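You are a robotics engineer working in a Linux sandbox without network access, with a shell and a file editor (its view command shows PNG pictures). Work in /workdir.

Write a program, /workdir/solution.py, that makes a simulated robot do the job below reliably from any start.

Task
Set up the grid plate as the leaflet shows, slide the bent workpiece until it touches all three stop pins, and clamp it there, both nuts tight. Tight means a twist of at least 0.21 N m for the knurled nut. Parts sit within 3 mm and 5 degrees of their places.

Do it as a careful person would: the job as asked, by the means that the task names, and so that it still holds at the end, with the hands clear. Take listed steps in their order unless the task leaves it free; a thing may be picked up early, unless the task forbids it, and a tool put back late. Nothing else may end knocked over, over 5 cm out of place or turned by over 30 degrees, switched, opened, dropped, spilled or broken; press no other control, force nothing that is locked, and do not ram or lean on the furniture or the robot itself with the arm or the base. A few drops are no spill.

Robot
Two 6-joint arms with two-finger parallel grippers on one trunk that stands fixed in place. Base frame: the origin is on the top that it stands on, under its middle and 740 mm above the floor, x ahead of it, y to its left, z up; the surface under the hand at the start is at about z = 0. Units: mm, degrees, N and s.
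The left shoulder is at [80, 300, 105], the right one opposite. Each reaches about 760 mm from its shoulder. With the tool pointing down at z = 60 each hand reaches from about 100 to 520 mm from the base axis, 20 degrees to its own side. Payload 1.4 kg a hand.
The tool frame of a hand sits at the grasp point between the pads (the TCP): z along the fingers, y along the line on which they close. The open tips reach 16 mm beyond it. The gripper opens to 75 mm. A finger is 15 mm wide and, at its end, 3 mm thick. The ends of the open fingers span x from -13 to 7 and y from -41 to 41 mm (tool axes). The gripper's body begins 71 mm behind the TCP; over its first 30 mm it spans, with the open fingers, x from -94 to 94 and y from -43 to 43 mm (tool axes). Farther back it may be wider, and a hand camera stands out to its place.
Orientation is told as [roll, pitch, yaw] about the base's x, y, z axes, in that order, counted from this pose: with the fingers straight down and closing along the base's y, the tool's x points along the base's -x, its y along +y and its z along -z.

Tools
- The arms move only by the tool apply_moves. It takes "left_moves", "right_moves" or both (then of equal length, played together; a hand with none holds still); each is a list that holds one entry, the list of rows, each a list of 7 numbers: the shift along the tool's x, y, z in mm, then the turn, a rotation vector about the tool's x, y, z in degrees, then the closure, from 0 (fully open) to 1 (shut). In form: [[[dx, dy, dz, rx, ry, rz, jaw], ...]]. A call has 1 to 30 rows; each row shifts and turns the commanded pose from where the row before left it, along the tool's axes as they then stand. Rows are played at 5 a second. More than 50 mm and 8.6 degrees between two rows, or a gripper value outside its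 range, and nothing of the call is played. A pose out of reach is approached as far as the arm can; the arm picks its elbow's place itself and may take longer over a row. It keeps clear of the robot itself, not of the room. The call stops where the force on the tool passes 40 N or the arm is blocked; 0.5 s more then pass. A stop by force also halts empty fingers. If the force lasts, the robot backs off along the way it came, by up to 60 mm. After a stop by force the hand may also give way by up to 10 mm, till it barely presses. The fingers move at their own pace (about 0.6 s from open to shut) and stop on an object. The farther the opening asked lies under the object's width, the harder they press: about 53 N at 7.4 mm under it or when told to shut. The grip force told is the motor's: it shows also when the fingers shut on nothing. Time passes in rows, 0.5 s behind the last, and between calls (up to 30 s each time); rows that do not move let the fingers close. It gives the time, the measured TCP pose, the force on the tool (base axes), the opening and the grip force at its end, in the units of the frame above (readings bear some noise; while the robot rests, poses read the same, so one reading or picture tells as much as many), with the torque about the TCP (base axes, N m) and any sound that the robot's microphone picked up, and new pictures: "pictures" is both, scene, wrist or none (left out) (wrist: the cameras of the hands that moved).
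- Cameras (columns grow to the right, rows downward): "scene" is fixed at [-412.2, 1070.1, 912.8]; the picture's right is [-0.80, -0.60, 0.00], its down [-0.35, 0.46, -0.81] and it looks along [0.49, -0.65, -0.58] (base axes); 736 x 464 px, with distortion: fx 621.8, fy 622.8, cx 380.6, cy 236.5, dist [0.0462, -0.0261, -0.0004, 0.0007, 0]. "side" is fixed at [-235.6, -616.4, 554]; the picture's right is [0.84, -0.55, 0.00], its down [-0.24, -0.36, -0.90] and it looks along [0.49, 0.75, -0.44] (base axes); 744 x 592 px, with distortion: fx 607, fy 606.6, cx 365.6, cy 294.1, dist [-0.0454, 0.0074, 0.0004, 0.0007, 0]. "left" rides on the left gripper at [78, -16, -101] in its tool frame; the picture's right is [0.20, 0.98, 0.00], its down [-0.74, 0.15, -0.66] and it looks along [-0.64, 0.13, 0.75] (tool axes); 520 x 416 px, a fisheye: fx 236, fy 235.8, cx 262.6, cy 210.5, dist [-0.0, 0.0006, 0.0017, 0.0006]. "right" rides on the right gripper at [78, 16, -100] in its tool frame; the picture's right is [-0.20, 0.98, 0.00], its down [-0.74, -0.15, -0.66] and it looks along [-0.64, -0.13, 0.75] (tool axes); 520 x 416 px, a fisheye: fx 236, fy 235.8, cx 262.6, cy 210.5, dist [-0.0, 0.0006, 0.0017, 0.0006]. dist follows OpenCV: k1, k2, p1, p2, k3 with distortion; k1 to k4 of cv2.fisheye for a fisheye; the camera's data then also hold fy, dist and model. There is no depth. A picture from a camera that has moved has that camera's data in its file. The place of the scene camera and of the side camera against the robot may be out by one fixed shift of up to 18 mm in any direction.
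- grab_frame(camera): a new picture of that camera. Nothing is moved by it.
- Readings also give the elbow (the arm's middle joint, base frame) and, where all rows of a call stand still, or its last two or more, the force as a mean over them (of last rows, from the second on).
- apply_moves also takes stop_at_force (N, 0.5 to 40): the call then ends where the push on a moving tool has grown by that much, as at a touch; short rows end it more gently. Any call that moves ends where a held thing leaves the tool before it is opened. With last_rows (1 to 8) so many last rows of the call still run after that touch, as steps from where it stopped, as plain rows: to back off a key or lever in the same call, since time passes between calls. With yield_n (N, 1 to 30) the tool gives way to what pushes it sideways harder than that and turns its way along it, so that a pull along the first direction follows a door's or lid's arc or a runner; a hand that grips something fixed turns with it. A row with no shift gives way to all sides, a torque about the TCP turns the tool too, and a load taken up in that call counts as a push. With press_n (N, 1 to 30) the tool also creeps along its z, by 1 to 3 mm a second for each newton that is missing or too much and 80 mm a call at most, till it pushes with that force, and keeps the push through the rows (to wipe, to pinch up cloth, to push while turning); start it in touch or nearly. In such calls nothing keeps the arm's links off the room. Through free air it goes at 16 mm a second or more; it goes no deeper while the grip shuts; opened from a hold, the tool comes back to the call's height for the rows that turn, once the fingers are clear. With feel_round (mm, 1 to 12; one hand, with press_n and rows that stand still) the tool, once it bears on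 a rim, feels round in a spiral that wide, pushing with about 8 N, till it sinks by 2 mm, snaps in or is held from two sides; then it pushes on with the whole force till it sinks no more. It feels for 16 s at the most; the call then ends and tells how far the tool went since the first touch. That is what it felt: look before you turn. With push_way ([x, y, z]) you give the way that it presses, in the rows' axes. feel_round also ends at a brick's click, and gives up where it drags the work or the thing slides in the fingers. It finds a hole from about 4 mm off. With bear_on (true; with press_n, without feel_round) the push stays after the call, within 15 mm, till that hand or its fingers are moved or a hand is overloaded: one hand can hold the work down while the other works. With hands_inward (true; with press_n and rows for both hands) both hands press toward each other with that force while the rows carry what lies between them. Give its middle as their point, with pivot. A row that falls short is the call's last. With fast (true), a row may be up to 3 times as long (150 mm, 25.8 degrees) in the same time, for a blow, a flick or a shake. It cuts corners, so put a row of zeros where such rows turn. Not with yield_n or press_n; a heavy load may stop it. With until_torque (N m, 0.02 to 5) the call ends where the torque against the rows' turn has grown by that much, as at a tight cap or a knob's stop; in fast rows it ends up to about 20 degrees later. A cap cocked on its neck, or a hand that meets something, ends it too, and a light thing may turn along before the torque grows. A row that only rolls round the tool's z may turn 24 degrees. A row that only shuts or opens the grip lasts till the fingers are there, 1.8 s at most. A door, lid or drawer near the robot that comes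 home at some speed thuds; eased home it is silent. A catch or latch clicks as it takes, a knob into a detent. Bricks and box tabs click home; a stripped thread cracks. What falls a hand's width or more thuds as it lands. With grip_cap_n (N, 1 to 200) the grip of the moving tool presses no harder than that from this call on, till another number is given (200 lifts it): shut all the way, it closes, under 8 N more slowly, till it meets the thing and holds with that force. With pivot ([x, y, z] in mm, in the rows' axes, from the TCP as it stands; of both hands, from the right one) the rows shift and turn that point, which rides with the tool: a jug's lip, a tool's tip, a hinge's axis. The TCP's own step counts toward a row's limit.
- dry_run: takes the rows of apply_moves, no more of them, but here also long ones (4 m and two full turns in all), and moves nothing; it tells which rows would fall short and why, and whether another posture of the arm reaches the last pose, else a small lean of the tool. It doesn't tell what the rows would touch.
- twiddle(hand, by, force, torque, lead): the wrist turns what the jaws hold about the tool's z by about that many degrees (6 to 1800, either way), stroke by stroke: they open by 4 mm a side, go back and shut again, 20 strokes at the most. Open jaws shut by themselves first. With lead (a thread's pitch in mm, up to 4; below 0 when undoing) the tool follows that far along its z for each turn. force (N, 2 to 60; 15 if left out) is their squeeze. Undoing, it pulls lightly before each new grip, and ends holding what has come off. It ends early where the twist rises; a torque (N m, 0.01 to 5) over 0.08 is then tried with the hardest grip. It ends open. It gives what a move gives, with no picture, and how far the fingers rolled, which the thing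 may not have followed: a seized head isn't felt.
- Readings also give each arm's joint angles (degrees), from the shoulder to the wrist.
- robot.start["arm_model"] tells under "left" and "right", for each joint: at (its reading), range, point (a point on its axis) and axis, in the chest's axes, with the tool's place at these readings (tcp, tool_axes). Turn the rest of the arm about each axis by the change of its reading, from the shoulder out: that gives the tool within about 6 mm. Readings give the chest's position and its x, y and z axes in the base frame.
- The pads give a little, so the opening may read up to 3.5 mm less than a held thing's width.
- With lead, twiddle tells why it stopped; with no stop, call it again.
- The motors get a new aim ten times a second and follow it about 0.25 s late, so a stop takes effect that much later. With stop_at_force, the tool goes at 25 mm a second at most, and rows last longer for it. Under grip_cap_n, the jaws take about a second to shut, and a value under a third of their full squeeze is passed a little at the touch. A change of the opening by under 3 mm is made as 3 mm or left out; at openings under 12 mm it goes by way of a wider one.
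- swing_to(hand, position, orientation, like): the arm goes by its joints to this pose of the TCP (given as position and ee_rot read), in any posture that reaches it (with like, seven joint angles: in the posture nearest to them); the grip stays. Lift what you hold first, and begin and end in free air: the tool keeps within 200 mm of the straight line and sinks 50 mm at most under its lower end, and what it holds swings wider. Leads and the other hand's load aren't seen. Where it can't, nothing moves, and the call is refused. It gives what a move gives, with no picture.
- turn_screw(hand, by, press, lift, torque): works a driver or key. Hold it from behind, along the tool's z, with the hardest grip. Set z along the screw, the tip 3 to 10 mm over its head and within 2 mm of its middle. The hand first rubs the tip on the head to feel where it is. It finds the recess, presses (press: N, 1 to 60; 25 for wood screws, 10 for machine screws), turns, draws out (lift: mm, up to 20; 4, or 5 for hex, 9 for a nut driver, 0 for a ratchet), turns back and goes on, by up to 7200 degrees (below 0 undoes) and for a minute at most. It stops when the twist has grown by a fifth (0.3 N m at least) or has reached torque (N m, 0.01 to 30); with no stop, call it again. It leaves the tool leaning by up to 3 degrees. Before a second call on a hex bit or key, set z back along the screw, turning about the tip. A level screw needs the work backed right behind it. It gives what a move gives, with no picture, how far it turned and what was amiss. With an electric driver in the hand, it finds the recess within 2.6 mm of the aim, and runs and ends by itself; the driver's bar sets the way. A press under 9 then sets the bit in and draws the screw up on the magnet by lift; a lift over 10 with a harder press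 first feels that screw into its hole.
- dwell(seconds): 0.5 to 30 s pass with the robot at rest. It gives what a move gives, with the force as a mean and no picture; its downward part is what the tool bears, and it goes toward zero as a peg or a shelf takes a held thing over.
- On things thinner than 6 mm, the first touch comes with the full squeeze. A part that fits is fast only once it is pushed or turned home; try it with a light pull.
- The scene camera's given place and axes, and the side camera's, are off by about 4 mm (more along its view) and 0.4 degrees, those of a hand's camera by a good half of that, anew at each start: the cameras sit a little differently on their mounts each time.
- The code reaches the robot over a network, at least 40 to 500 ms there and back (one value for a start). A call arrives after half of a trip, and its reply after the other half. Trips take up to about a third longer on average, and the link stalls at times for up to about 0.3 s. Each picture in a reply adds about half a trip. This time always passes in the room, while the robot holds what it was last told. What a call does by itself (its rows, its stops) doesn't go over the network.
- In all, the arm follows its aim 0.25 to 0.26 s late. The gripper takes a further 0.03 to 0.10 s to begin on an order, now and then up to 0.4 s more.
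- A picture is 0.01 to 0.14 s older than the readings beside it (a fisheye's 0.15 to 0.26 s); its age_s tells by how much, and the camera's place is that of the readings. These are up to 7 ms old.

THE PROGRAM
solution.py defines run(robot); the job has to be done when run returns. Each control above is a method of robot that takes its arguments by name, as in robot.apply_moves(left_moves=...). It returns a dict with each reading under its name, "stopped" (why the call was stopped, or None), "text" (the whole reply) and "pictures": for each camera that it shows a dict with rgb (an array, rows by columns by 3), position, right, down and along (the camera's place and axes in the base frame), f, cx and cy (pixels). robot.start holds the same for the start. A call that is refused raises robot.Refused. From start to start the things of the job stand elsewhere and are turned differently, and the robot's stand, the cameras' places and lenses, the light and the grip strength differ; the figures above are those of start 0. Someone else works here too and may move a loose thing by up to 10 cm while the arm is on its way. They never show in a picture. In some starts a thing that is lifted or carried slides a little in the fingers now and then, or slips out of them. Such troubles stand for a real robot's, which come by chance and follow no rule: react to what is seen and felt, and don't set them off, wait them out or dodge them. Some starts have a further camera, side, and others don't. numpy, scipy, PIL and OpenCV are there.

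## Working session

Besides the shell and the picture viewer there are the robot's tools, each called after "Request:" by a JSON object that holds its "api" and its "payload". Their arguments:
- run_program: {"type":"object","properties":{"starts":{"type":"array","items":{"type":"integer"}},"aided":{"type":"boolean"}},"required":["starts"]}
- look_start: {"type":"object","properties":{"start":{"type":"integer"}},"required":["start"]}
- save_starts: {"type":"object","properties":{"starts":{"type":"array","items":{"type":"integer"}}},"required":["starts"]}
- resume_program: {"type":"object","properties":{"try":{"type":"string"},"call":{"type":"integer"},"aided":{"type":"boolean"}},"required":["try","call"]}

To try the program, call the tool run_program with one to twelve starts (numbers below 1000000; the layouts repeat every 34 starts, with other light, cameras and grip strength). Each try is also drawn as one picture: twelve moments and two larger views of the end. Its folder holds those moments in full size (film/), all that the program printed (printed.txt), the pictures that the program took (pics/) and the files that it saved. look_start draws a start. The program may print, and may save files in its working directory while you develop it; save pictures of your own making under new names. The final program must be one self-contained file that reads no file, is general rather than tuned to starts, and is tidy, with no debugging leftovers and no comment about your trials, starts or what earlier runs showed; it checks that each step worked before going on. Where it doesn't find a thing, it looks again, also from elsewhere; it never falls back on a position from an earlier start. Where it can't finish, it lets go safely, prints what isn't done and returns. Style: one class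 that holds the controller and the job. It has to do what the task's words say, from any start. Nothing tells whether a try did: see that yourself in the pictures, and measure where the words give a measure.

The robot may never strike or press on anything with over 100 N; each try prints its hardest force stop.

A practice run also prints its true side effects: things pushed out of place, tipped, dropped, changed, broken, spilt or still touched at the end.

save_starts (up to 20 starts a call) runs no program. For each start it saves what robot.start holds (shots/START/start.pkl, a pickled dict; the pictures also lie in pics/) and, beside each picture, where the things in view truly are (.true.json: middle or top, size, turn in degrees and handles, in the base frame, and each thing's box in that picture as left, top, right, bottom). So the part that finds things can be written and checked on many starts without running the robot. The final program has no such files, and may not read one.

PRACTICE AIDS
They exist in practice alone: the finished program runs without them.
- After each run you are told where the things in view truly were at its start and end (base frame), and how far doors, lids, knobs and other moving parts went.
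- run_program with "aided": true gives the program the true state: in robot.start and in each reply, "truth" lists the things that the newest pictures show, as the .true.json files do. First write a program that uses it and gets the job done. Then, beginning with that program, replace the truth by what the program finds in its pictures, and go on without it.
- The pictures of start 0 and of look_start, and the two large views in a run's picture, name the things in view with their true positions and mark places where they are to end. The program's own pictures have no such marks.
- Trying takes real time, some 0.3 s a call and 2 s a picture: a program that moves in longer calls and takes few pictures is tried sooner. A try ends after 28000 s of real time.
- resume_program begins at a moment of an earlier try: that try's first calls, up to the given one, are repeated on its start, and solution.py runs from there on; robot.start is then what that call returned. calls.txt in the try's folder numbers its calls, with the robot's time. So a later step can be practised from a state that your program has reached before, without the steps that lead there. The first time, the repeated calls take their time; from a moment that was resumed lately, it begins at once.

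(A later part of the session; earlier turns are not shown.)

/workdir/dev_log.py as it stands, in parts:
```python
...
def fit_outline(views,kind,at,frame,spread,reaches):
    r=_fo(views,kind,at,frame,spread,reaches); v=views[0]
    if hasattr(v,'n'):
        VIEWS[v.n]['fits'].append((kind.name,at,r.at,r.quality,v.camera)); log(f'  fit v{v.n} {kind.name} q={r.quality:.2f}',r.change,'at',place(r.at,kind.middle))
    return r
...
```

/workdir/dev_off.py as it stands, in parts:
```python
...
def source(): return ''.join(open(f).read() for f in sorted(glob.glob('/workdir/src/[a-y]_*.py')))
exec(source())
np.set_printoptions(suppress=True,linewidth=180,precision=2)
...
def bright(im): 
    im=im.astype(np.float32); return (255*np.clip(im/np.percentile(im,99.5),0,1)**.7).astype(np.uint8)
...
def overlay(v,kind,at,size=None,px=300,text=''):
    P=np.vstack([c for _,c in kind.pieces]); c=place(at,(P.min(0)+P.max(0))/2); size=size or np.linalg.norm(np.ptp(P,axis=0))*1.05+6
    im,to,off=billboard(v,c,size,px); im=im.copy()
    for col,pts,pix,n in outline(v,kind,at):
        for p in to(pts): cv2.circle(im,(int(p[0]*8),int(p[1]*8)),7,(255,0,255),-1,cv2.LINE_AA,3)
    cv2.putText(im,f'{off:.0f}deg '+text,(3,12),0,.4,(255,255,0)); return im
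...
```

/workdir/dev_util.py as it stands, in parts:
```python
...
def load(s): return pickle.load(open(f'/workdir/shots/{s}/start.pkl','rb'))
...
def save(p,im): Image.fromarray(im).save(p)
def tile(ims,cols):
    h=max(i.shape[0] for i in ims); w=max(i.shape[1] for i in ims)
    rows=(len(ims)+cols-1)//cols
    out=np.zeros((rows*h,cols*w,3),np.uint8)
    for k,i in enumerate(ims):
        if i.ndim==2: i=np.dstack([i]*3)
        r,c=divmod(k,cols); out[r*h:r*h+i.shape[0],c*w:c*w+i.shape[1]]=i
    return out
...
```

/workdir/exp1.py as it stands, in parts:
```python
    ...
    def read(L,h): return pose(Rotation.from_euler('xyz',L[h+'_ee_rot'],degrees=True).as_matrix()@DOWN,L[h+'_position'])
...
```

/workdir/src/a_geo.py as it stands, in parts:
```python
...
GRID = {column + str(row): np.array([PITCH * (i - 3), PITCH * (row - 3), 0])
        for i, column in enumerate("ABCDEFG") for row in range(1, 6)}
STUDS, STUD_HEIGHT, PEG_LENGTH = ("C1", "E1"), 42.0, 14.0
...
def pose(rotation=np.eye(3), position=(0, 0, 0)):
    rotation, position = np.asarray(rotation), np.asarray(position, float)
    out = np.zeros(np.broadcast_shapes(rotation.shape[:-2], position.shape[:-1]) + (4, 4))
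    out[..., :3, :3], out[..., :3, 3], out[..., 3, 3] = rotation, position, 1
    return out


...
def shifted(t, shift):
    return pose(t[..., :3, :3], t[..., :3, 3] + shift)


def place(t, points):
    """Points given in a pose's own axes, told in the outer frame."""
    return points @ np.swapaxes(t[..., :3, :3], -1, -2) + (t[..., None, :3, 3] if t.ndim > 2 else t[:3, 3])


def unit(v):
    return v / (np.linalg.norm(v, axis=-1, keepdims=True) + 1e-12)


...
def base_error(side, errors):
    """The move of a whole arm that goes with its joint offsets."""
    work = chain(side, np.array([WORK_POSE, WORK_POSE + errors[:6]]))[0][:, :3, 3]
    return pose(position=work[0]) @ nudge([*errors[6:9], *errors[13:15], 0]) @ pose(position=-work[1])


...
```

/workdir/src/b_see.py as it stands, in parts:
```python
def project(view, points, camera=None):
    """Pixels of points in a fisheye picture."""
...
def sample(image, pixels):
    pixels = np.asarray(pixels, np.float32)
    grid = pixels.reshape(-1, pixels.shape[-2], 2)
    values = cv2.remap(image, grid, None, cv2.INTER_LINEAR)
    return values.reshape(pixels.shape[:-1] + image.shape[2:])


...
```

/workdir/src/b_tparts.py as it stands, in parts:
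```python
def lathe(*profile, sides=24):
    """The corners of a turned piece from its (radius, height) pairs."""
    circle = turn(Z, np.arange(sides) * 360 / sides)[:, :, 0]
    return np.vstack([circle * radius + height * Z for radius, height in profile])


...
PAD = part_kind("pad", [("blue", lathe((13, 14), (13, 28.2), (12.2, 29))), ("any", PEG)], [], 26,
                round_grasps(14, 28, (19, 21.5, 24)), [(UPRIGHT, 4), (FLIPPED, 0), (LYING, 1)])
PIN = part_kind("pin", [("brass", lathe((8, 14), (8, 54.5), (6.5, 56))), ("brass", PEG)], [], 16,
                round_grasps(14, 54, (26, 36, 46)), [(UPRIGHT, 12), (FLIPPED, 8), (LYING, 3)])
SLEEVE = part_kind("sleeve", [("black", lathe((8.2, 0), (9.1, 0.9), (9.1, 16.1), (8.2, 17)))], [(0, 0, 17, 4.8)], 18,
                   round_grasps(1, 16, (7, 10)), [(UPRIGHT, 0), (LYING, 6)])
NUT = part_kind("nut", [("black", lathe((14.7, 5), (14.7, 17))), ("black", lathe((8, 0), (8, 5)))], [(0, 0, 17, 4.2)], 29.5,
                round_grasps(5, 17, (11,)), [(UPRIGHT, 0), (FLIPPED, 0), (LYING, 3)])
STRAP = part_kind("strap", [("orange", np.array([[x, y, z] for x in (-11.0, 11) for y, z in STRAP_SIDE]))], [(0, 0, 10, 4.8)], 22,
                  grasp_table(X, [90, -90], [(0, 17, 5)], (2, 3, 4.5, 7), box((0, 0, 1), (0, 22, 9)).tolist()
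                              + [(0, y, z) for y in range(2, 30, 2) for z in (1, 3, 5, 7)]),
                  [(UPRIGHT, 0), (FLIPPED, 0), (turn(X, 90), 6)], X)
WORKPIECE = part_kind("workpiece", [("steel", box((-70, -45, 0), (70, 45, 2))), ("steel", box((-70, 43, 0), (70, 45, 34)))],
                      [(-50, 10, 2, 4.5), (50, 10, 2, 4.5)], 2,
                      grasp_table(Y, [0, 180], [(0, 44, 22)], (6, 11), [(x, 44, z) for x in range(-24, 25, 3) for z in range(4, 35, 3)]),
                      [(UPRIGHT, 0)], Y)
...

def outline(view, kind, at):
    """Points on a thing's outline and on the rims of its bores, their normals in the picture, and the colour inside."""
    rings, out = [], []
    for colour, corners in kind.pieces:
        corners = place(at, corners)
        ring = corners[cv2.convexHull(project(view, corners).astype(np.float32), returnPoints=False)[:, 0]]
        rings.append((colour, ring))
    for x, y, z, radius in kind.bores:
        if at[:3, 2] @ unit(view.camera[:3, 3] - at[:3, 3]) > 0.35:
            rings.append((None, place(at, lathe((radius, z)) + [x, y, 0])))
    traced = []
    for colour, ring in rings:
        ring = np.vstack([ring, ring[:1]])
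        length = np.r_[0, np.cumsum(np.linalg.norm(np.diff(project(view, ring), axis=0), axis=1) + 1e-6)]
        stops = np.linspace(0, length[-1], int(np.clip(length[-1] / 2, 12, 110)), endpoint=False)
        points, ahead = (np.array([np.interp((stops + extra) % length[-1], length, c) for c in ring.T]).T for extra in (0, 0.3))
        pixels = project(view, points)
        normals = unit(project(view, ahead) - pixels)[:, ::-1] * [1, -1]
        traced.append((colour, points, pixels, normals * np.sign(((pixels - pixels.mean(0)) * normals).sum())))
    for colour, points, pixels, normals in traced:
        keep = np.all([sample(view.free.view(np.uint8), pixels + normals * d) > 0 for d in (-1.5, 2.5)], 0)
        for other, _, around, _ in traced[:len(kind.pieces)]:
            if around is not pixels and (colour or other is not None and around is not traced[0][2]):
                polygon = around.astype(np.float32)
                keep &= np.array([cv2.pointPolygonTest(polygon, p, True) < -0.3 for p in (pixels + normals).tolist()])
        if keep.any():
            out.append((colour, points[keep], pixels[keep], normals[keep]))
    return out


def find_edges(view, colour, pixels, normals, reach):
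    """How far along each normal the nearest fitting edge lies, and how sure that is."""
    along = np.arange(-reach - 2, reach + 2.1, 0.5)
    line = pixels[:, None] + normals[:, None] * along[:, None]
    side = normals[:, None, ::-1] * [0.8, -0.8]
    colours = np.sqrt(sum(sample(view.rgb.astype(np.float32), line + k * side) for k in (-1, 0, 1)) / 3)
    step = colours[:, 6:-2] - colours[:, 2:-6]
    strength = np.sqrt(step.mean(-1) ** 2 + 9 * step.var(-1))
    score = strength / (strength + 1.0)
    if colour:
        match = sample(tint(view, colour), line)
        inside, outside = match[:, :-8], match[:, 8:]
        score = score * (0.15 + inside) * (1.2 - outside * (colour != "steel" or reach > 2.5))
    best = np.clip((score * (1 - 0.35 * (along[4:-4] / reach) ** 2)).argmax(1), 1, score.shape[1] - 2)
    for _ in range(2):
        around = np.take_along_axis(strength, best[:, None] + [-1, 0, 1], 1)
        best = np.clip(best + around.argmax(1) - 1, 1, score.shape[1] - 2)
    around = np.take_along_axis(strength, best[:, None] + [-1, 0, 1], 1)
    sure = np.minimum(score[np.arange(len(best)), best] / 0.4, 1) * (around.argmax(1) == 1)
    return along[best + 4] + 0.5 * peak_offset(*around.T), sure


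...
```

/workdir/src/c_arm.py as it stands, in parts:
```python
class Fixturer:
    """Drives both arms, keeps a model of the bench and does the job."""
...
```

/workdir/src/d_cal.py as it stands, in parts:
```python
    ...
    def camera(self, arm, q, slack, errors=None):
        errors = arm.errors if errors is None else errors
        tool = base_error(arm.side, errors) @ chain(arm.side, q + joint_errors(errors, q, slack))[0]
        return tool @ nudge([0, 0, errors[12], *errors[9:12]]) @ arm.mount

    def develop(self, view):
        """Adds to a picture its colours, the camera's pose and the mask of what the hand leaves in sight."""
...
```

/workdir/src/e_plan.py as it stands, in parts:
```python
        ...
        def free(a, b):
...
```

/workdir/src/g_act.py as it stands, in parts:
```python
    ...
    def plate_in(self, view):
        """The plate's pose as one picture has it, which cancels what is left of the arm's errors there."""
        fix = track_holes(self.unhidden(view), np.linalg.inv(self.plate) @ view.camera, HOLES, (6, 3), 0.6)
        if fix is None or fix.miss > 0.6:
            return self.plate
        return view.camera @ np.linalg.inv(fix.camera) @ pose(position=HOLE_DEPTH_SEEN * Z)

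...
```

```bash
cd /workdir; cut -c1-230 runs/012_start0/log.txt | head -60; echo ...; cut -c1-700 runs/012_start0/log.txt | tail -62
```

```text
99s #40 plate [257.1 178.9  22. ]
99s #40 ===== pad C3
109s #43   fit v20 pad q=0.93 [-3.3 -0.2 -1.5  0.3  0.3  0.1 -0.4] at [456.7 476.8  20. ]
109s #43 plan pad  left cost 6.3 stop None [456.6 476.9  -1.5] axis [ 0. -0.  1.] toolz [ 0.1  0.1 -1. ] q [ 23.  47. -29. -24.   1.   1.] 1.5cpu
115s #45   fit v21 pad q=0.95 [-0.1  1.3  0.2 -0.  -0.   0.  -0.1] at [456.5 478.1  20.2]
118s #48   settle True [-0.  -0.1  1.3]
121s #50   glide  [-1.1 -0.  -0.8] F [-1.7 -0.5 -2.1] w 24.4
121s #50 take True w 24.4 [ 3.3  0.  34.6]
121s #50 plan pad held left cost 0.1 stop C3 [256.9 218.9   8. ] axis [0. 0. 1.] toolz [ 0.1 -0.  -1. ] q [-21.  -2.  37. -41.   0.   5.] 0.1cpu
126s #52   fit v22 pad q=0.86 [ 0.2  0.1  0.7 -0.1 -0.8 -0.  -0.2] at [255.3 216.4  58.1]
126s #52   plate_in [-0.5 -1.4 -0.4  0.1 -0.1 -0.1]
127s #53   glide  [-1.2  1.4 -0.6] F [ 1.3 -1.4  2.2] w 24.4
128s #54   settle True [0.4 0.1 0.1]
130s #55   glide  [ 1.7 -0.6 -0.4] F [-0.2 -1.3  2. ] w 24.4
131s #56   glide  [1.8 0.  1.2] F [4.  0.6 3.8] w 24.4
134s #59   plate_in [-0.5 -0.5  0.2  0.3 -0.2 -0. ]
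134s #59   fit v23 pad q=1.00 [ 0.4 -0.2 -0.5 -0.1  0.  -0.  -0.2] at [257.8 219.3  28.3]
134s #59 result [   0.1    1.4   -1.3    0.1    0.3 -105. ]
134s #59 ===== pad E3
138s #61   fit v24 pad q=0.92 [-4.2 -1.6 -0.1  0.4  0.1 -0.1 -0. ] at [387.8 189.4  21.4]
138s #61 plan pad  left cost 5.8 stop None [387.8 189.5  -0.1] axis [ 0. -0.  1.] toolz [-0.  0. -1.] q [-19.  34.  -6. -26.   0.  -4.] 1.1cpu
143s #63   fit v25 pad q=0.97 [ 1.2  1.6  0.3  0.1 -0.   0.  -0.2] at [389.1 191.   21.6]
145s #65   settle True [0.4 0.3 1. ]
148s #67   glide  [-2.3  0.9 -4. ] F [-2.3 -0.4 -4.4] w 24.4
148s #67 take True w 24.4 [ 0.2 -0.  34.6]
148s #67 plan pad held left cost 0.0 stop E3 [257.3 138.9   8. ] axis [0. 0. 1.] toolz [-0.  0. -1.] q [-36.  14.  20. -32.  -1.   6.] 0.0cpu
151s #69   fit v26 pad q=1.00 [ 0.4  0.1  1.   0.  -0.6 -0.  -0.3] at [259.5 139.   58.7]
151s #69   plate_in [-0.3 -1.  -0.   0.1 -0.1  0. ]
152s #70   glide  [-0.5 -0.1  1.3] F [-0.5  2.   0. ] w 24.4
154s #72   settle True [ 0.2 -0.4 -0.4]
156s #73   glide  [ 0.4 -0.   0.9] F [ 0.3 -0.5  2.1] w 24.4
157s #74   glide  [0.3 0.7 1.1] F [-0.4  0.7  2.8] w 24.4
160s #77   plate_in [-0.6 -1.4  0.3  0.   0.  -0.2]
160s #77   fit v27 pad q=1.00 [-0.4 -0.7 -0.7 -0.  -0.  -0.  -0.2] at [256.3 139.1  28.5]
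160s #77 result [   0.6    0.7   -1.3    0.7    0.3 -134.9]
160s #77 ===== pad D2
164s #79   fit v28 pad q=0.95 [-4.5 -1.8 -0.6  0.3  0.1  0.1 -0.2] at [388.5 277.2  20.9]
164s #79 plan pad  left cost 5.7 stop None [388.4 277.3  -0.6] axis [ 0. -0.  1.] toolz [-0.  0. -1.] q [ -5.  30.  -0. -28.   0.  -7.] 0.9cpu
169s #81   fit v29 pad q=0.95 [ 0.9  1.6  0.3  0.1 -0.   0.  -0.2] at [389.4 278.8  21.2]
173s #85   settle False [-4.4  0.3 -2.8]
176s #87   glide  [ 2.  -0.2 -1.8] F [-0.6  0.3 -2.5] w 24.4
176s #87 take True w 24.4 [-4.9  0.  30.7]
176s #87 plan pad held left cost 1.4 stop D2 [217.1 178.7   8. ] axis [0. 0. 1.] toolz [-0.  0. -1.] q [-34.   2.  34. -34.  -1.   5.] 0.0cpu
179s #89   fit v30 pad q=0.92 [-0.3  0.1  0.6 -0.2  0.6 -0.1 -0.2] at [220.4 175.8  58.9]
179s #89   plate_in [-2.  -1.3 -0.6 -0.  -0.1  0.1]
181s #90   glide  [-0.4 -0.2 -0.3] F [ 2.6 -2.6  1.9] w 24.4
182s #92   settle True [-0.3  0.1  0.5]
184s #93   glide  [ 0.9 -1.2 -0.9] F [-0.2 -2.5  0.8] w 24.4
185s #94   glide  [ 1.4 -0.5  1.5] F [0.8 0.5 4.4] w 24.4
188s #97   plate_in [-0.7 -1.9  1.1  0.   0.  -0.3]
188s #97   fit v31 pad q=0.98 [-0.7 -0.9 -0.6  0.1 -0.   0.1 -0.1] at [216.6 179.1  28.3]
188s #97 result [   0.7    1.5   -2.2    1.     0.3 -149.5]
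188s #97 ===== pin B3
193s #99   fit v32 pin q=0.77 [-4.8 -1.3 -1.4 -0.1 -0.6  0.  -0.5] at [272.2 596.7  33.6]
193s #99 plan pin  left cost 5.0 stop None [272.5 596.7  -1.4] axis [-0.  0.  1.] toolz [ 0.1  0.1 -1. ] q [ 52.  27.   1. -35.   1.   2.] 0.4cpu
197s #101   fit v33 pin q=1.00 [ 1.3 -0.3 -0.2 -0.2  0.2 -0.  -0.5] at [273.5 596.4  33.5]
200s #103   settle True [ 0.1 -0.5  0.9]
203s #105   glide  [-1.7 -1.4 -4.8] F [-0.2 -0.3 -3.1] w 14.8
203s #105 take True w 14.8 [ 2.2  0.  40.7]
203s #105 plan pin held left cost 0.3 stop B3 [256.7 258.9   8. ] axis [0. 0. 1.] toolz [ 0.1 -0.1 -1. ] q [-15.  -6.  39. -36.  -5. -44.] 0.0cpu
...
385s #216 result [ 0.2  0.8  3.2  0.3  0.1 30.4]
385s #216 ===== strap C1
398s #220   fit v56 strap q=0.89 [-2.6 -0.6  0.9 -0.   0.2  0.3  0.8] at [ 325.4 -189.6    5.9]
398s #220 plan strap  right cost 18.9 stop None [ 341.8 -187.5    0.9] axis [0. 0. 1.] toolz [ 0.1  0.  -1. ] q [ 22.  11.  28. -45.  -2. -15.] 0.9cpu
401s #222   fit v57 strap q=1.00 [ 1.9  0.4 -0.8  0.1  0.7  0.   0.7] at [ 327.4 -189.3    5.1]
406s #226   settle False [0.  0.3 0.8]
409s #228   glide  [-0.5 -0.1 -3.1] F [-0.7  0.7 -3. ] w 21.2
409s #228 take True w 21.2 [-16.3   0.   21.9]
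409s #228 plan strap held right cost 12.5 stop None [228.2 -25.7   0. ] axis [0. 0. 1.] toolz [ 0.1  0.1 -1. ] q [ 59.  15.  22. -44.   1.   1.] 1.0cpu
413s #230   fit v58 strap q=0.97 [ 0.2 -0.2 -0.5 -0.1  0.7  0.7  0.8] at [219.2 -39.2  22.4]
414s #231   glide  [-0.  -1.8  0.6] F [0.4 0.6 1.1] w 21.2
416s #232   glide  [-0.7 -1.4  3.5] F [1.  1.5 5.1] w 21.2
422s #236   fit v59 strap q=0.92 [-0.2 -2.1  0.  -0.1  0.1  0.6  0.8] at [219.1 -43.5   6. ]
422s #236 plan strap  left cost 11.7 stop None [227.2 -29.2   0.9] axis [0. 0. 1.] toolz [-0. -0. -1.] q [-68.  35.  -6. -29.  -1. -52.] 0.3cpu
434s #239   fit v60 strap q=1.00 [-0.3 -0.9 -3.2  0.7 -0.  -0.3  0.4] at [218.9 -44.4   2.8]
437s #242   settle True [-0.1 -0.5 -0.4]
441s #244   glide  [-1.   1.8 -7.3] F [ 0.   0.3 -3. ] w 21.5
441s #244 take True w 21.5 [18.3 -0.  18.7]
441s #244 plan strap held left cost 5.7 stop C1 [176.9 218.5  39. ] axis [0. 0. 1.] toolz [-0. -0. -1.] q [-23.  -9.  40. -29.  -0.  23.] 0.0cpu
446s #246   fit v61 strap q=1.00 [ 0.3  0.4  1.1 -0.7 -0.7  0.4  0.3] at [194.1 221.6  85.5]
446s #246   plate_in [-0.4 -1.7  0.5  0.2 -0.1 -0. ]
447s #247   glide  [ 0.7 -0.2 -0.2] F [ 1.2 -2.   2.7] w 21.5
449s #249   settle True [-0.   0.   0.7]
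451s #250   glide  [ 1.  -0.2  2.9] F [ 1.3 -0.1  7. ] w 21.5
453s #251   glide  [ 2.  -0.8 13.8] F [ 3.3  0.7 16. ] w 21.5
456s #254   plate_in [ 0.  -2.   0.6  0.  -0.  -0.1]
456s #254   fit v62 strap q=0.61 [ 2.9  0.1  1.1  0.1  0.1 -5.   0. ] at [196.8 218.2  57.5]
456s #254 result [-0.9  5.4 12.7  0.9 -0.3 -5.3]
456s #254 ===== strap E1
464s #257   fit v63 strap q=0.87 [-2.1 -1.3  0.9  0.2 -0.   0.6  0.9] at [ 174.9 -118.3    5.9]
464s #257 plan strap  right cost 11.3 stop None [ 187.3 -129.2    0.9] axis [-0. -0.  1.] toolz [-0.4  0.3 -0.9] q [ 26.   7.  46. -39.  28. -64.] 0.4cpu
469s #259   fit v64 strap q=0.89 [ 0.3  0.1  0.8  0.2 -0.1 -0.4  0.6] at [ 175.2 -118.2    6.7]
472s #261   settle True [-0.2  0.6  0.9]
475s #263   glide  [ 1.8  0.3 -0.2] F [-0.4 -0.4 -2.9] w 21.2
475s #263 take True w 21.2 [-18.3  -0.   10.3]
475s #263 plan strap held right cost 4.6 stop E1 [177.3 138.5  39. ] axis [0. 0. 1.] toolz [ 0.5  0.  -0.9] q [ 89.  41. -15. -26. -29.  91.] 0.0cpu
484s #266   fit v65 strap q=0.84 [-1.1 -0.3  2.1  0.9 -0.8  0.8 -0.1] at [193.6 135.2  81.5]
484s #266   plate_in [-1.5 -0.   1.  -0.2  0.  -0. ]
486s #267   glide  [-0.6  1.9  1. ] F [ 1.1 -7.2 -2. ] w 21.2
487s #269   settle True [ 0.5 -0.1 -0.4]
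489s #270   glide  [-0.1  0.8  1.7] F [0.8 1.2 0.3] w 21.2
491s #271   glide  [ 0.6 -0.1 -0.6] F [0.3 0.2 1.9] w 21.2
494s #274   plate_in [-1.5 -0.7  2.1 -0.2 -0.1 -0. ]
494s #274   fit v66 strap q=0.88 [-1.4 -0.2  2.6 -0.1 -0.1  0.5 -0.3] at [193.1 139.8  45.8]
494s #274 result [ 0.4 -0.1 -0.7  0.2  0.1  0.3]
494s #274 ===== nut C1
499s #276   fit v67 nut q=0.89 [-2.1 -2.3  0.7  0.2 -0.  -0.1  0.2] at [300.9 -62.3  11.7]
499s #276 plan nut  left cost 8.0 stop None [300.9 -62.2   0.7] axis [-0. -0.  1.] toolz [ 0.  0. -1.] q [-49.  41. -16. -24.  -1. 102.] 0.1cpu
511s #279   fit v68 nut q=0.85 [-0.3 -0.6 -1.1  0.1  0.   0.   0. ] at [300.6 -62.8  10.6]
515s #283   settle False [-0.3  0.5 -0.4]
518s #285   glide  [-0.4  1.6 -6.4] F [-1.4 -0.3 -3.4] w 28.4
518s #285 take True w 28.4 [ 0.2 -0.  21.3]
518s #285 plan nut held left cost 1.6 stop C1 [176.9 218.5  49. ] axis [0. 0. 1.] toolz [-0.  0. -1.] q [-25. -14.  40. -25.  -1.  25.] 0.0cpu
522s #287   fit v69 nut q=0.82 [-1.3  0.3  1.6 -0.5  0.8  0.2 -0.2] at [179.4 221.1  89.8]
522s #287   plate_in [-0.8 -1.8  0.4  0.2  0.  -0.1]
523s #288   glide  [ 1.4 -1.5 -1.4] F [ 3.1 -1.4  2.8] w 28.4
524s #289   settle True [ 0.5 -0.4 -0.3]
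526s #290   glide  [ 1.4  0.  -0.3] F [ 2.6 -1.2  2.6] w 28.4
526s #292 twiddle | fingers rolled: 140.0 strokes: 2 stopped: the grip shut on nothing
580s #292 tw [-3.8 -1.1 27.5] [ -48.1  -32.8   43.8   -8.    -0.3 -117.6] 0.6
580s #294 twiddle | fingers rolled: 0.0 strokes: 0 stopped: the jaws are shut, and hold nothing
582s #294 tw [-4.  -1.3 27.3] [ -48.1  -32.8   43.8   -8.    -0.3 -117.6] 0.6
```

View /workdir/runs/012_start0/film.png

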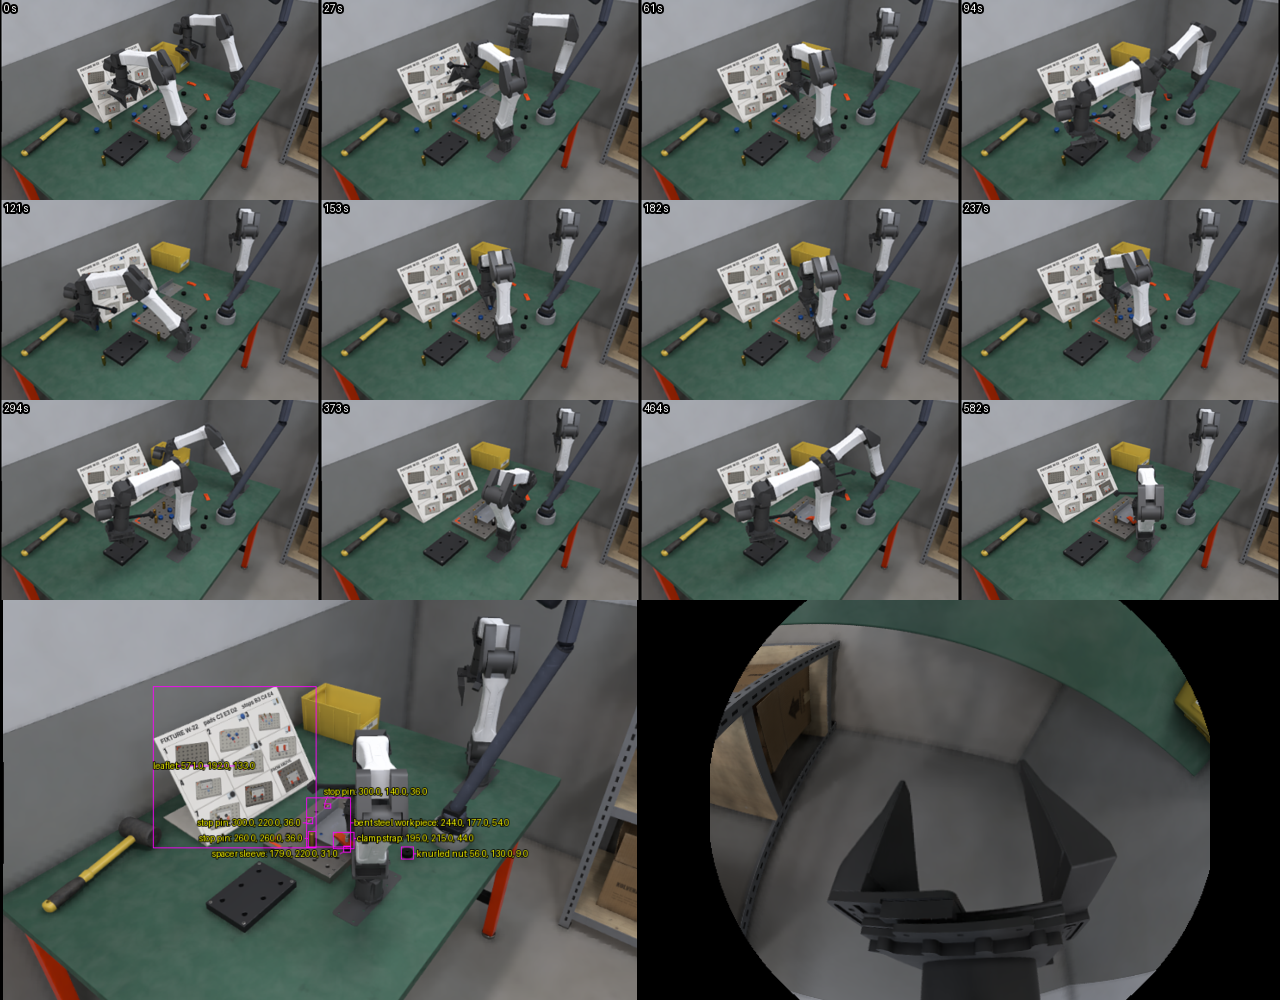

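```bash
cd /workdir && cat > show.py <<'E'
"""show.py run 61 62f ... : crops round the fitted part (or 'f' full picture) of logged views"""
exec(open('/workdir/dev_off.py').read())
KIND={k.name:k for k in (PAD,PIN,SLEEVE,NUT,STRAP,WORKPIECE)}
run=glob.glob(f'/workdir/runs/{sys.argv[1]}*')[0]; L=pickle.load(open(run+'/views.pkl','rb')); ims=[]
for a in sys.argv[2:]:
    n=int(a.rstrip('fc')); d=L[n]; rgb=bright(cv2.imdecode(d['rgb'],1)); v=Record(rgb=rgb,lens=d['lens'],free=np.ones(rgb.shape[:2],bool))
    c,h=np.array([262,170.]),75
    if d['fits']:
        name,a0,a1,q,v.camera=d['fits'][-1]; P=project(v,place(a1,KIND[name].corners)); c=(P.min(0)+P.max(0))/2; h=np.ptp(P,axis=0).max()*.6+22
    if a[-1]=='f': c,h=np.array([262,208.]),240
    if a[-1]=='c': c,h=np.array([262,170.]),90
    S=400; k=S/2/h; im=cv2.warpAffine(rgb,np.array([[k,0,S/2-k*c[0]],[0,k,S/2-k*c[1]]]),(S,S),flags=cv2.INTER_CUBIC)
    for name,a0,a1,q,v.camera in d['fits'][-1:]:
        for _,_,pix,_ in outline(v,KIND[name],a1):
            for p in (pix-c)*k+S/2: cv2.circle(im,(int(p[0]*8),int(p[1]*8)),7,(255,0,255),-1,cv2.LINE_AA,3)
    cv2.putText(im,f"v{n} {d['hand']} {d['t']:.0f}s "+(f'q{q:.2f}' if d['fits'] else ''),(3,12),0,.45,(255,255,0)); ims.append(im)
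save('/workdir/tmp/a.png',tile(ims,min(4,len(ims))))
E
grep -n "result\|=====\|plan" runs/012_start0/log.txt | sed -n 16,42p | cut -c1-190; python show.py 012 22 34 46 51 61 62 65 66 69 70c 71f 55
```

```text
69:217s #115 result [  1.    0.5  -1.2   0.1   0.  -74.7]
70:217s #115 ===== pin C4
72:221s #117 plan pin  left cost 4.9 stop None [176.1 337.1  -1.1] axis [-0. -0.  1.] toolz [ 0.  0. -1.] q [ 30. -23.  54. -30.   1.  61.] 1.2cpu
77:232s #123 plan pin held left cost 0.0 stop C4 [296.9 219.1   8. ] axis [0. 0. 1.] toolz [-0.  0. -1.] q [-18.  13.  20. -31.  -0.   3.] 0.0cpu
86:246s #132 result [ 0.4  1.7 -2.8 -0.  -0.3 30.3]
87:246s #132 ===== pin E4
89:251s #134 plan pin  left cost 4.8 stop None [425.5 411.4  -1.4] axis [ 0. -0.  1.] toolz [ 0.1  0.  -1. ] q [ 15.  34.  -8. -32.   1.  -1.] 0.1cpu
94:262s #140 plan pin held left cost 0.0 stop E4 [297.3 139.1   8. ] axis [0. 0. 1.] toolz [ 0.1 -0.1 -1. ] q [-32.  13.  19. -39.  -0.   2.] 0.0cpu
103:275s #151 result [ 0.9  1.1 -1.5  0.3 -0.5 45. ]
104:275s #151 ===== workpiece D3
106:288s #155 plan workpiece  right cost 6.9 stop None [393.  -64.7   1.8] axis [ 0. -0.  1.] toolz [ 0.   0.4 -0.9] q [ 29.  35.  -8. -38.  20.  57.] 0.0cpu
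111:297s #162 plan workpiece held right cost 1.3 stop D3 [240.2 176.8  37. ] axis [0. 0. 1.] toolz [-0.   0.4 -0.9] q [ 64.  52. -46. -26.  11.  24.] 0.0cpu
120:312s #177 result [ 0.9  1.6  0.8 -1.  -1.3  0.4]
121:312s #177 ===== sleeve C1
123:327s #181 plan sleeve  left cost 9.7 stop None [80.6 54.8  3.4] axis [-0.  0.  1.] toolz [-0.2  0.1 -1. ] q [-69.  20.  21. -28. -10.  34.] 2.8cpu
128:338s #187 plan sleeve held left cost 3.6 stop C1 [176.9 218.5  22. ] axis [0. 0. 1.] toolz [ 0.2  0.1 -1. ] q [-65. -25.  58. -31.  14. -84.] 0.0cpu
137:355s #198 result [  -0.9    0.1    4.4   -0.6    0.3 -179.5]
138:355s #198 ===== sleeve E1
140:358s #200 plan sleeve  left cost 7.1 stop None [ 98.  180.9   3.4] axis [-0.  0.  1.] toolz [-0.   0.4 -0.9] q [-75.   8.  40. -26.   4. -12.] 3.1cpu
145:368s #206 plan sleeve held left cost 1.6 stop E1 [177.3 138.5  22. ] axis [0. 0. 1.] toolz [ 0.4  0.  -0.9] q [ -80.  -19.   58.  -42.   21. -101.] 0.0cpu
154:385s #216 result [ 0.2  0.8  3.2  0.3  0.1 30.4]
155:385s #216 ===== strap C1
157:398s #220 plan strap  right cost 18.9 stop None [ 341.8 -187.5    0.9] axis [0. 0. 1.] toolz [ 0.1  0.  -1. ] q [ 22.  11.  28. -45.  -2. -15.] 0.9cpu
162:409s #228 plan strap held right cost 12.5 stop None [228.2 -25.7   0. ] axis [0. 0. 1.] toolz [ 0.1  0.1 -1. ] q [ 59.  15.  22. -44.   1.   1.] 1.0cpu
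167:422s #236 plan strap  left cost 11.7 stop None [227.2 -29.2   0.9] axis [0. 0. 1.] toolz [-0. -0. -1.] q [-68.  35.  -6. -29.  -1. -52.] 0.3cpu
172:441s #244 plan strap held left cost 5.7 stop C1 [176.9 218.5  39. ] axis [0. 0. 1.] toolz [-0. -0. -1.] q [-23.  -9.  40. -29.  -0.  23.] 0.0cpu
181:456s #254 result [-0.9  5.4 12.7  0.9 -0.3 -5.3]
```

View /workdir/tmp/a.png

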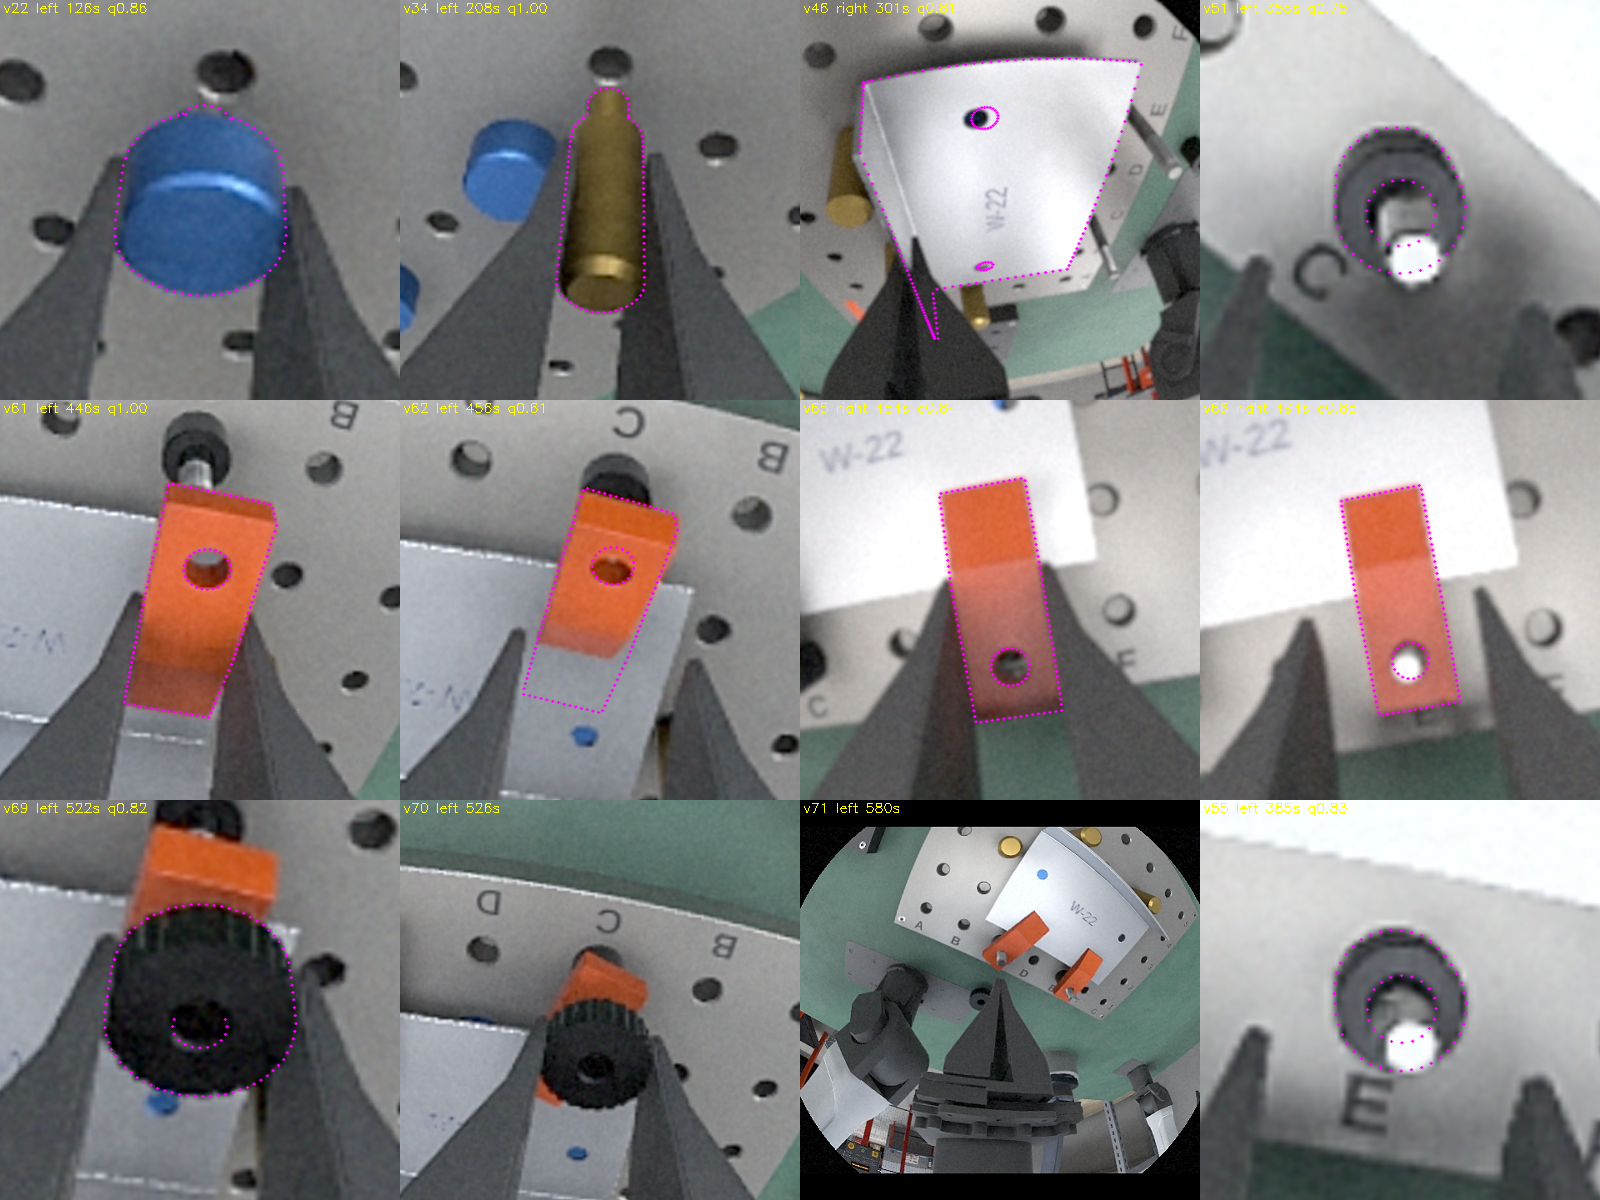

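```bash
cd /workdir && cat >> dev_off.py <<'E'
KIND={k.name:k for k in (PAD,PIN,SLEEVE,NUT,STRAP,WORKPIECE)}
def logged(run):
    run=glob.glob(f'/workdir/runs/{run}*')[0]
    f=Fixturer(Record(start=pickle.load(open(run+'/start.pkl','rb')))); c=pickle.load(open(run+'/cal.pkl','rb')); f.plate=c['plate']
    for a,(e,m,g) in zip(f.arms,c['arms']): a.errors,a.mount,a.gains=e,m,g; a.base=base_error(a.side,e)
    A={a.name:a for a in f.arms}; L=pickle.load(open(run+'/views.pkl','rb'))
    def get(n):
        d=L[n]; return f.develop(Record(**{**d,'rgb':cv2.imdecode(d['rgb'],1),'arm':A[d['hand']],'others':list(zip(f.arms,d['others']))}))
    return f,L,get
E
cat > t_dim.py <<'E'
exec(open('dev_off.py').read().replace('exec(source())',"exec(source().replace('np.r_[spread, 0.35]','np.r_[spread, 3]'))"))
f,L,get=logged('012')
SEAT={23:('C3',-14),27:('E3',-14),31:('D2',-14),35:('B3',-14),39:('C4',-14),43:('E4',-14),51:('C1',0),55:('E1',0),66:('E1',17)}
ims=[]
for n,(h,z) in SEAT.items():
    v=get(n); k=KIND[L[n]['fits'][-1][0]]; P=f.plate_in(v); at=P@pose(position=GRID[h]+z*Z)
    r=fit_outline([v],k,at,at,[1,1,.01,.01,.01,3 if k is STRAP else .01],(4,3,2,2)); d=np.linalg.norm(at[:3,3]-v.camera[:3,3])
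    print(n,k.name,r.change,round(d),'mm bias',round(r.change[6]*d/236,2),round(r.quality,2))
    if n>50: ims.append(overlay(v,k,r.at,px=400))
STUD=Record(pieces=[('steel',lathe((3.6,0),(3.6,42)))],bores=[])
for n in (12,13,14,15,16,17,18,19,22,23,26,27,30,31,34,46):
    v=get(n); P=f.plate_in(v)
    for h in STUDS:
        at=P@pose(position=GRID[h]); c=place(at,21*Z); d=c-v.camera[:3,3]
        if np.linalg.norm(d)<190 and abs(unit(d)[2])<.8 and sample(v.free.view(np.uint8),project(v,place(at,STUD.pieces[0][1]))).all() and len(ims)<8: ims.append(overlay(v,STUD,at,px=400,text=str(n)))
save('tmp/a.png',tile(ims,4))
E
python t_dim.py; sed -n 128,154p runs/012_start0/log.txt | grep "glide\|settle" | cut -c1-150
```

```text
23 pad [ 0.07  0.43  0.   -0.   -0.    0.   -0.41] 195 mm bias -0.34 1.0
27 pad [ 0.18 -0.05  0.   -0.    0.   -0.   -0.39] 200 mm bias -0.33 1.0
31 pad [ 0.04  0.18  0.   -0.    0.    0.   -0.41] 198 mm bias -0.34 0.98
35 pin [ 0.19 -0.06  0.   -0.    0.   -0.   -0.76] 203 mm bias -0.65 0.84
39 pin [ 0.07 -0.08 -0.   -0.   -0.    0.   -0.57] 201 mm bias -0.48 0.83
43 pin [ 0.22 -0.31 -0.    0.    0.   -0.   -0.61] 197 mm bias -0.51 0.84
51 sleeve [-0.15 -0.56  0.   -0.   -0.    0.    0.24] 188 mm bias 0.19 0.81
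55 sleeve [ 0.53  0.27  0.   -0.   -0.   -0.    0.32] 191 mm bias 0.26 0.82
66 strap [-0.01 -0.12  0.    0.   -0.    0.32 -0.35] 185 mm bias -0.28 0.88
344s #190   glide  [ 0.5 -1.5 -0.2] F [0.7 0.4 3.2] w 17.7
347s #193   settle True [0.4 0.  1.4]
349s #194   glide  [0.3 0.5 0.5] F [ 3.4 -1.9  1.8] w 17.7
352s #195   glide  [0.2 0.4 6.3] F [-2.1 -1.8  9.7] w 17.7
365s #204   settle True [ 0.4  0.4 -0.2]
368s #206   glide  [ 0.4 -1.1 -0.3] F [ 0.4  1.2 -4.4] w 17.7
375s #209   glide  [-0.4  1.2 -1. ] F [-0.7 -0.7  1.2] w 17.7
376s #211   settle True [-0.3 -0.1  0. ]
378s #212   glide  [0.1 0.1 0.4] F [0.8 0.1 1.5] w 17.7
381s #213   glide  [ 0.9 -0.6  4.4] F [ 0.8 -2.1  6.8] w 17.7
```

View /workdir/tmp/a.png

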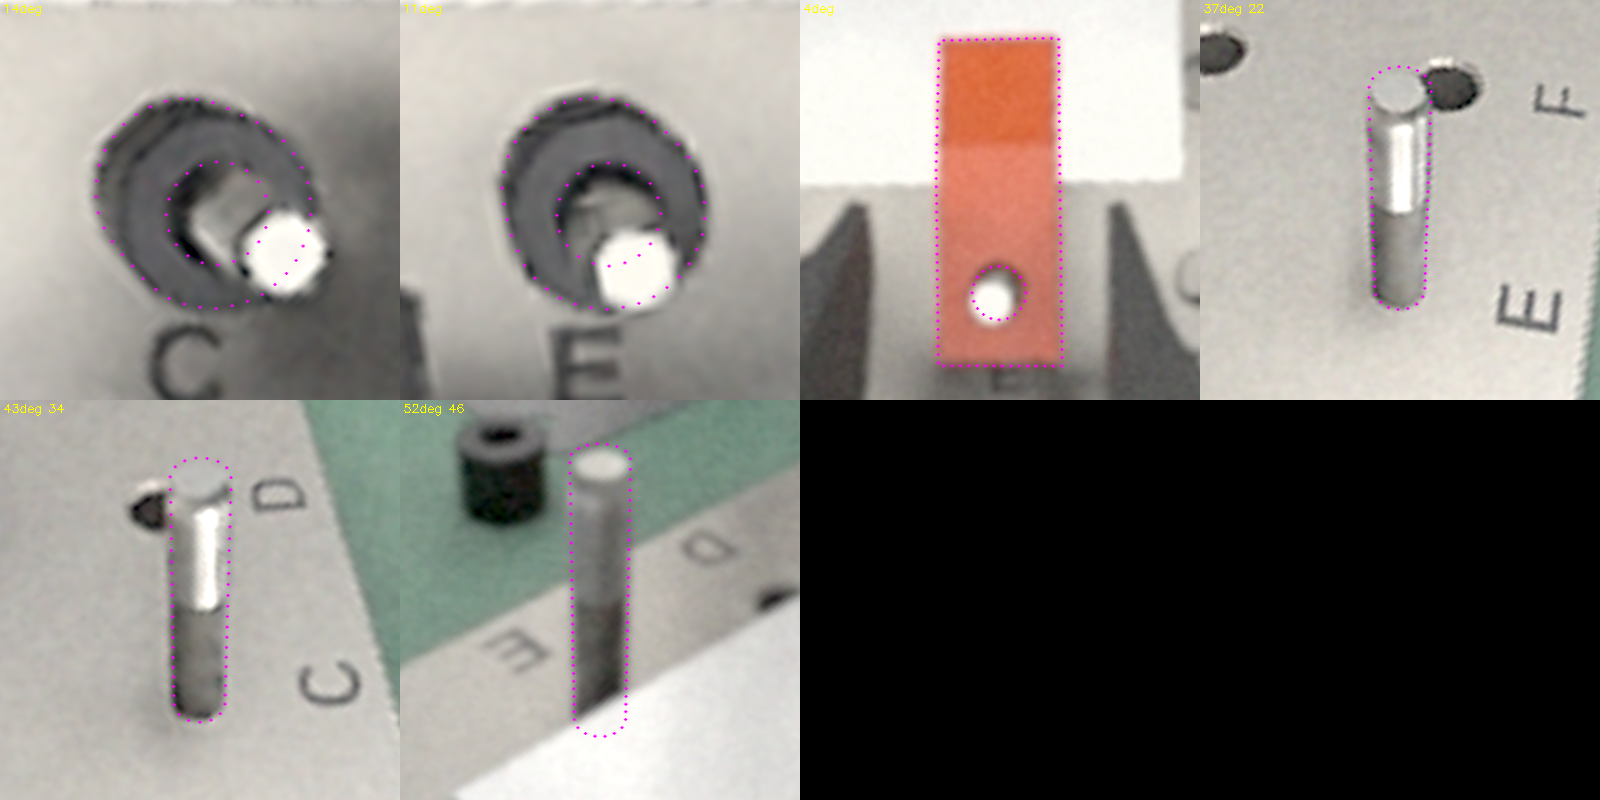

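```bash
cd /workdir && cat > t_dim.py <<'E'
exec(open('dev_off.py').read())
f,L,get=logged('012')
SEAT={23:('C3',-14),27:('E3',-14),35:('B3',-14),39:('C4',-14),51:('C1',0),55:('E1',0),66:('E1',17)}
BENCH=[21,25,33,37,48,49,53,56,57,60,63,64,67,68]
V={n:get(n) for n in list(SEAT)+BENCH}
for expo in (.5,1,1.5,2.2):
    src=open('src/b_tparts.py').read().replace('np.r_[spread, 0.35]','np.r_[spread, 3]')
    src=src.replace("    around = np.take_along_axis(strength, best[:, None] + [-1, 0, 1], 1)\n    sure","""    c2=colours**(2*%s); st=c2[:, 6:-2] - c2[:, 2:-6]; strength=np.sqrt(st.mean(-1) ** 2 + 9 * st.var(-1))
    for _ in range(2):
        around = np.take_along_axis(strength, best[:, None] + [-1, 0, 1], 1)
        best = np.clip(best + around.argmax(1) - 1, 1, score.shape[1] - 2)
    around = np.take_along_axis(strength, best[:, None] + [-1, 0, 1], 1)
    sure"""%expo)
    exec(src[src.index('def outline'):]); out=[]
    for n,v in V.items():
        k=KIND[L[n]['fits'][-1][0]]
        if n in SEAT: h,z=SEAT[n]; at=f.plate_in(v)@pose(position=GRID[h]+z*Z)
        else:
            at=L[n]['fits'][-1][2]; d=place(at,k.middle)-v.camera[:3,3]; at=shifted(at,-d*at[2,3]/d[2])
        r=fit_outline([v],k,at,at,[2,2,.01,.01,.01,3 if k is STRAP else .01],(4,3,2,2)); out.append(f"{k.name[:3]}{'*'*(n in SEAT)} {r.change[6]:.2f}")
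    print(expo,' '.join(out))
E
python t_dim.py
```

```text
0.5 pad* -0.41 pad* -0.39 pin* -0.76 pin* -0.57 sle* 0.25 sle* 0.32 str* -0.36 pad -0.35 pad -0.17 pin -0.72 pin -0.59 sle 0.48 sle 0.54 sle 0.40 str 0.92 str 0.75 str 0.22 str 1.15 str 0.82 nut 0.32 nut -0.04
1 pad* -0.31 pad* -0.40 pin* -0.61 pin* -0.37 sle* 0.29 sle* 0.43 str* -0.20 pad -0.38 pad -0.26 pin -0.53 pin -0.42 sle 0.32 sle 0.59 sle 0.48 str 0.53 str 0.28 str -0.15 str 0.71 str 0.35 nut 0.45 nut -0.00
1.5 pad* -0.21 pad* -0.44 pin* -0.50 pin* -0.21 sle* 0.32 sle* 0.51 str* -0.06 pad -0.43 pad -0.28 pin -0.35 pin -0.27 sle 0.38 sle 0.63 sle 0.59 str 0.17 str 0.01 str -0.35 str 0.33 str -0.03 nut 0.55 nut 0.09
2.2 pad* -0.10 pad* -0.44 pin* -0.39 pin* -0.08 sle* 0.36 sle* 0.61 str* 0.09 pad -0.47 pad -0.32 pin -0.24 pin -0.14 sle 0.26 sle 0.74 sle 0.73 str -0.16 str -0.18 str -0.54 str -0.04 str -0.40 nut 0.64 nut 0.25
```

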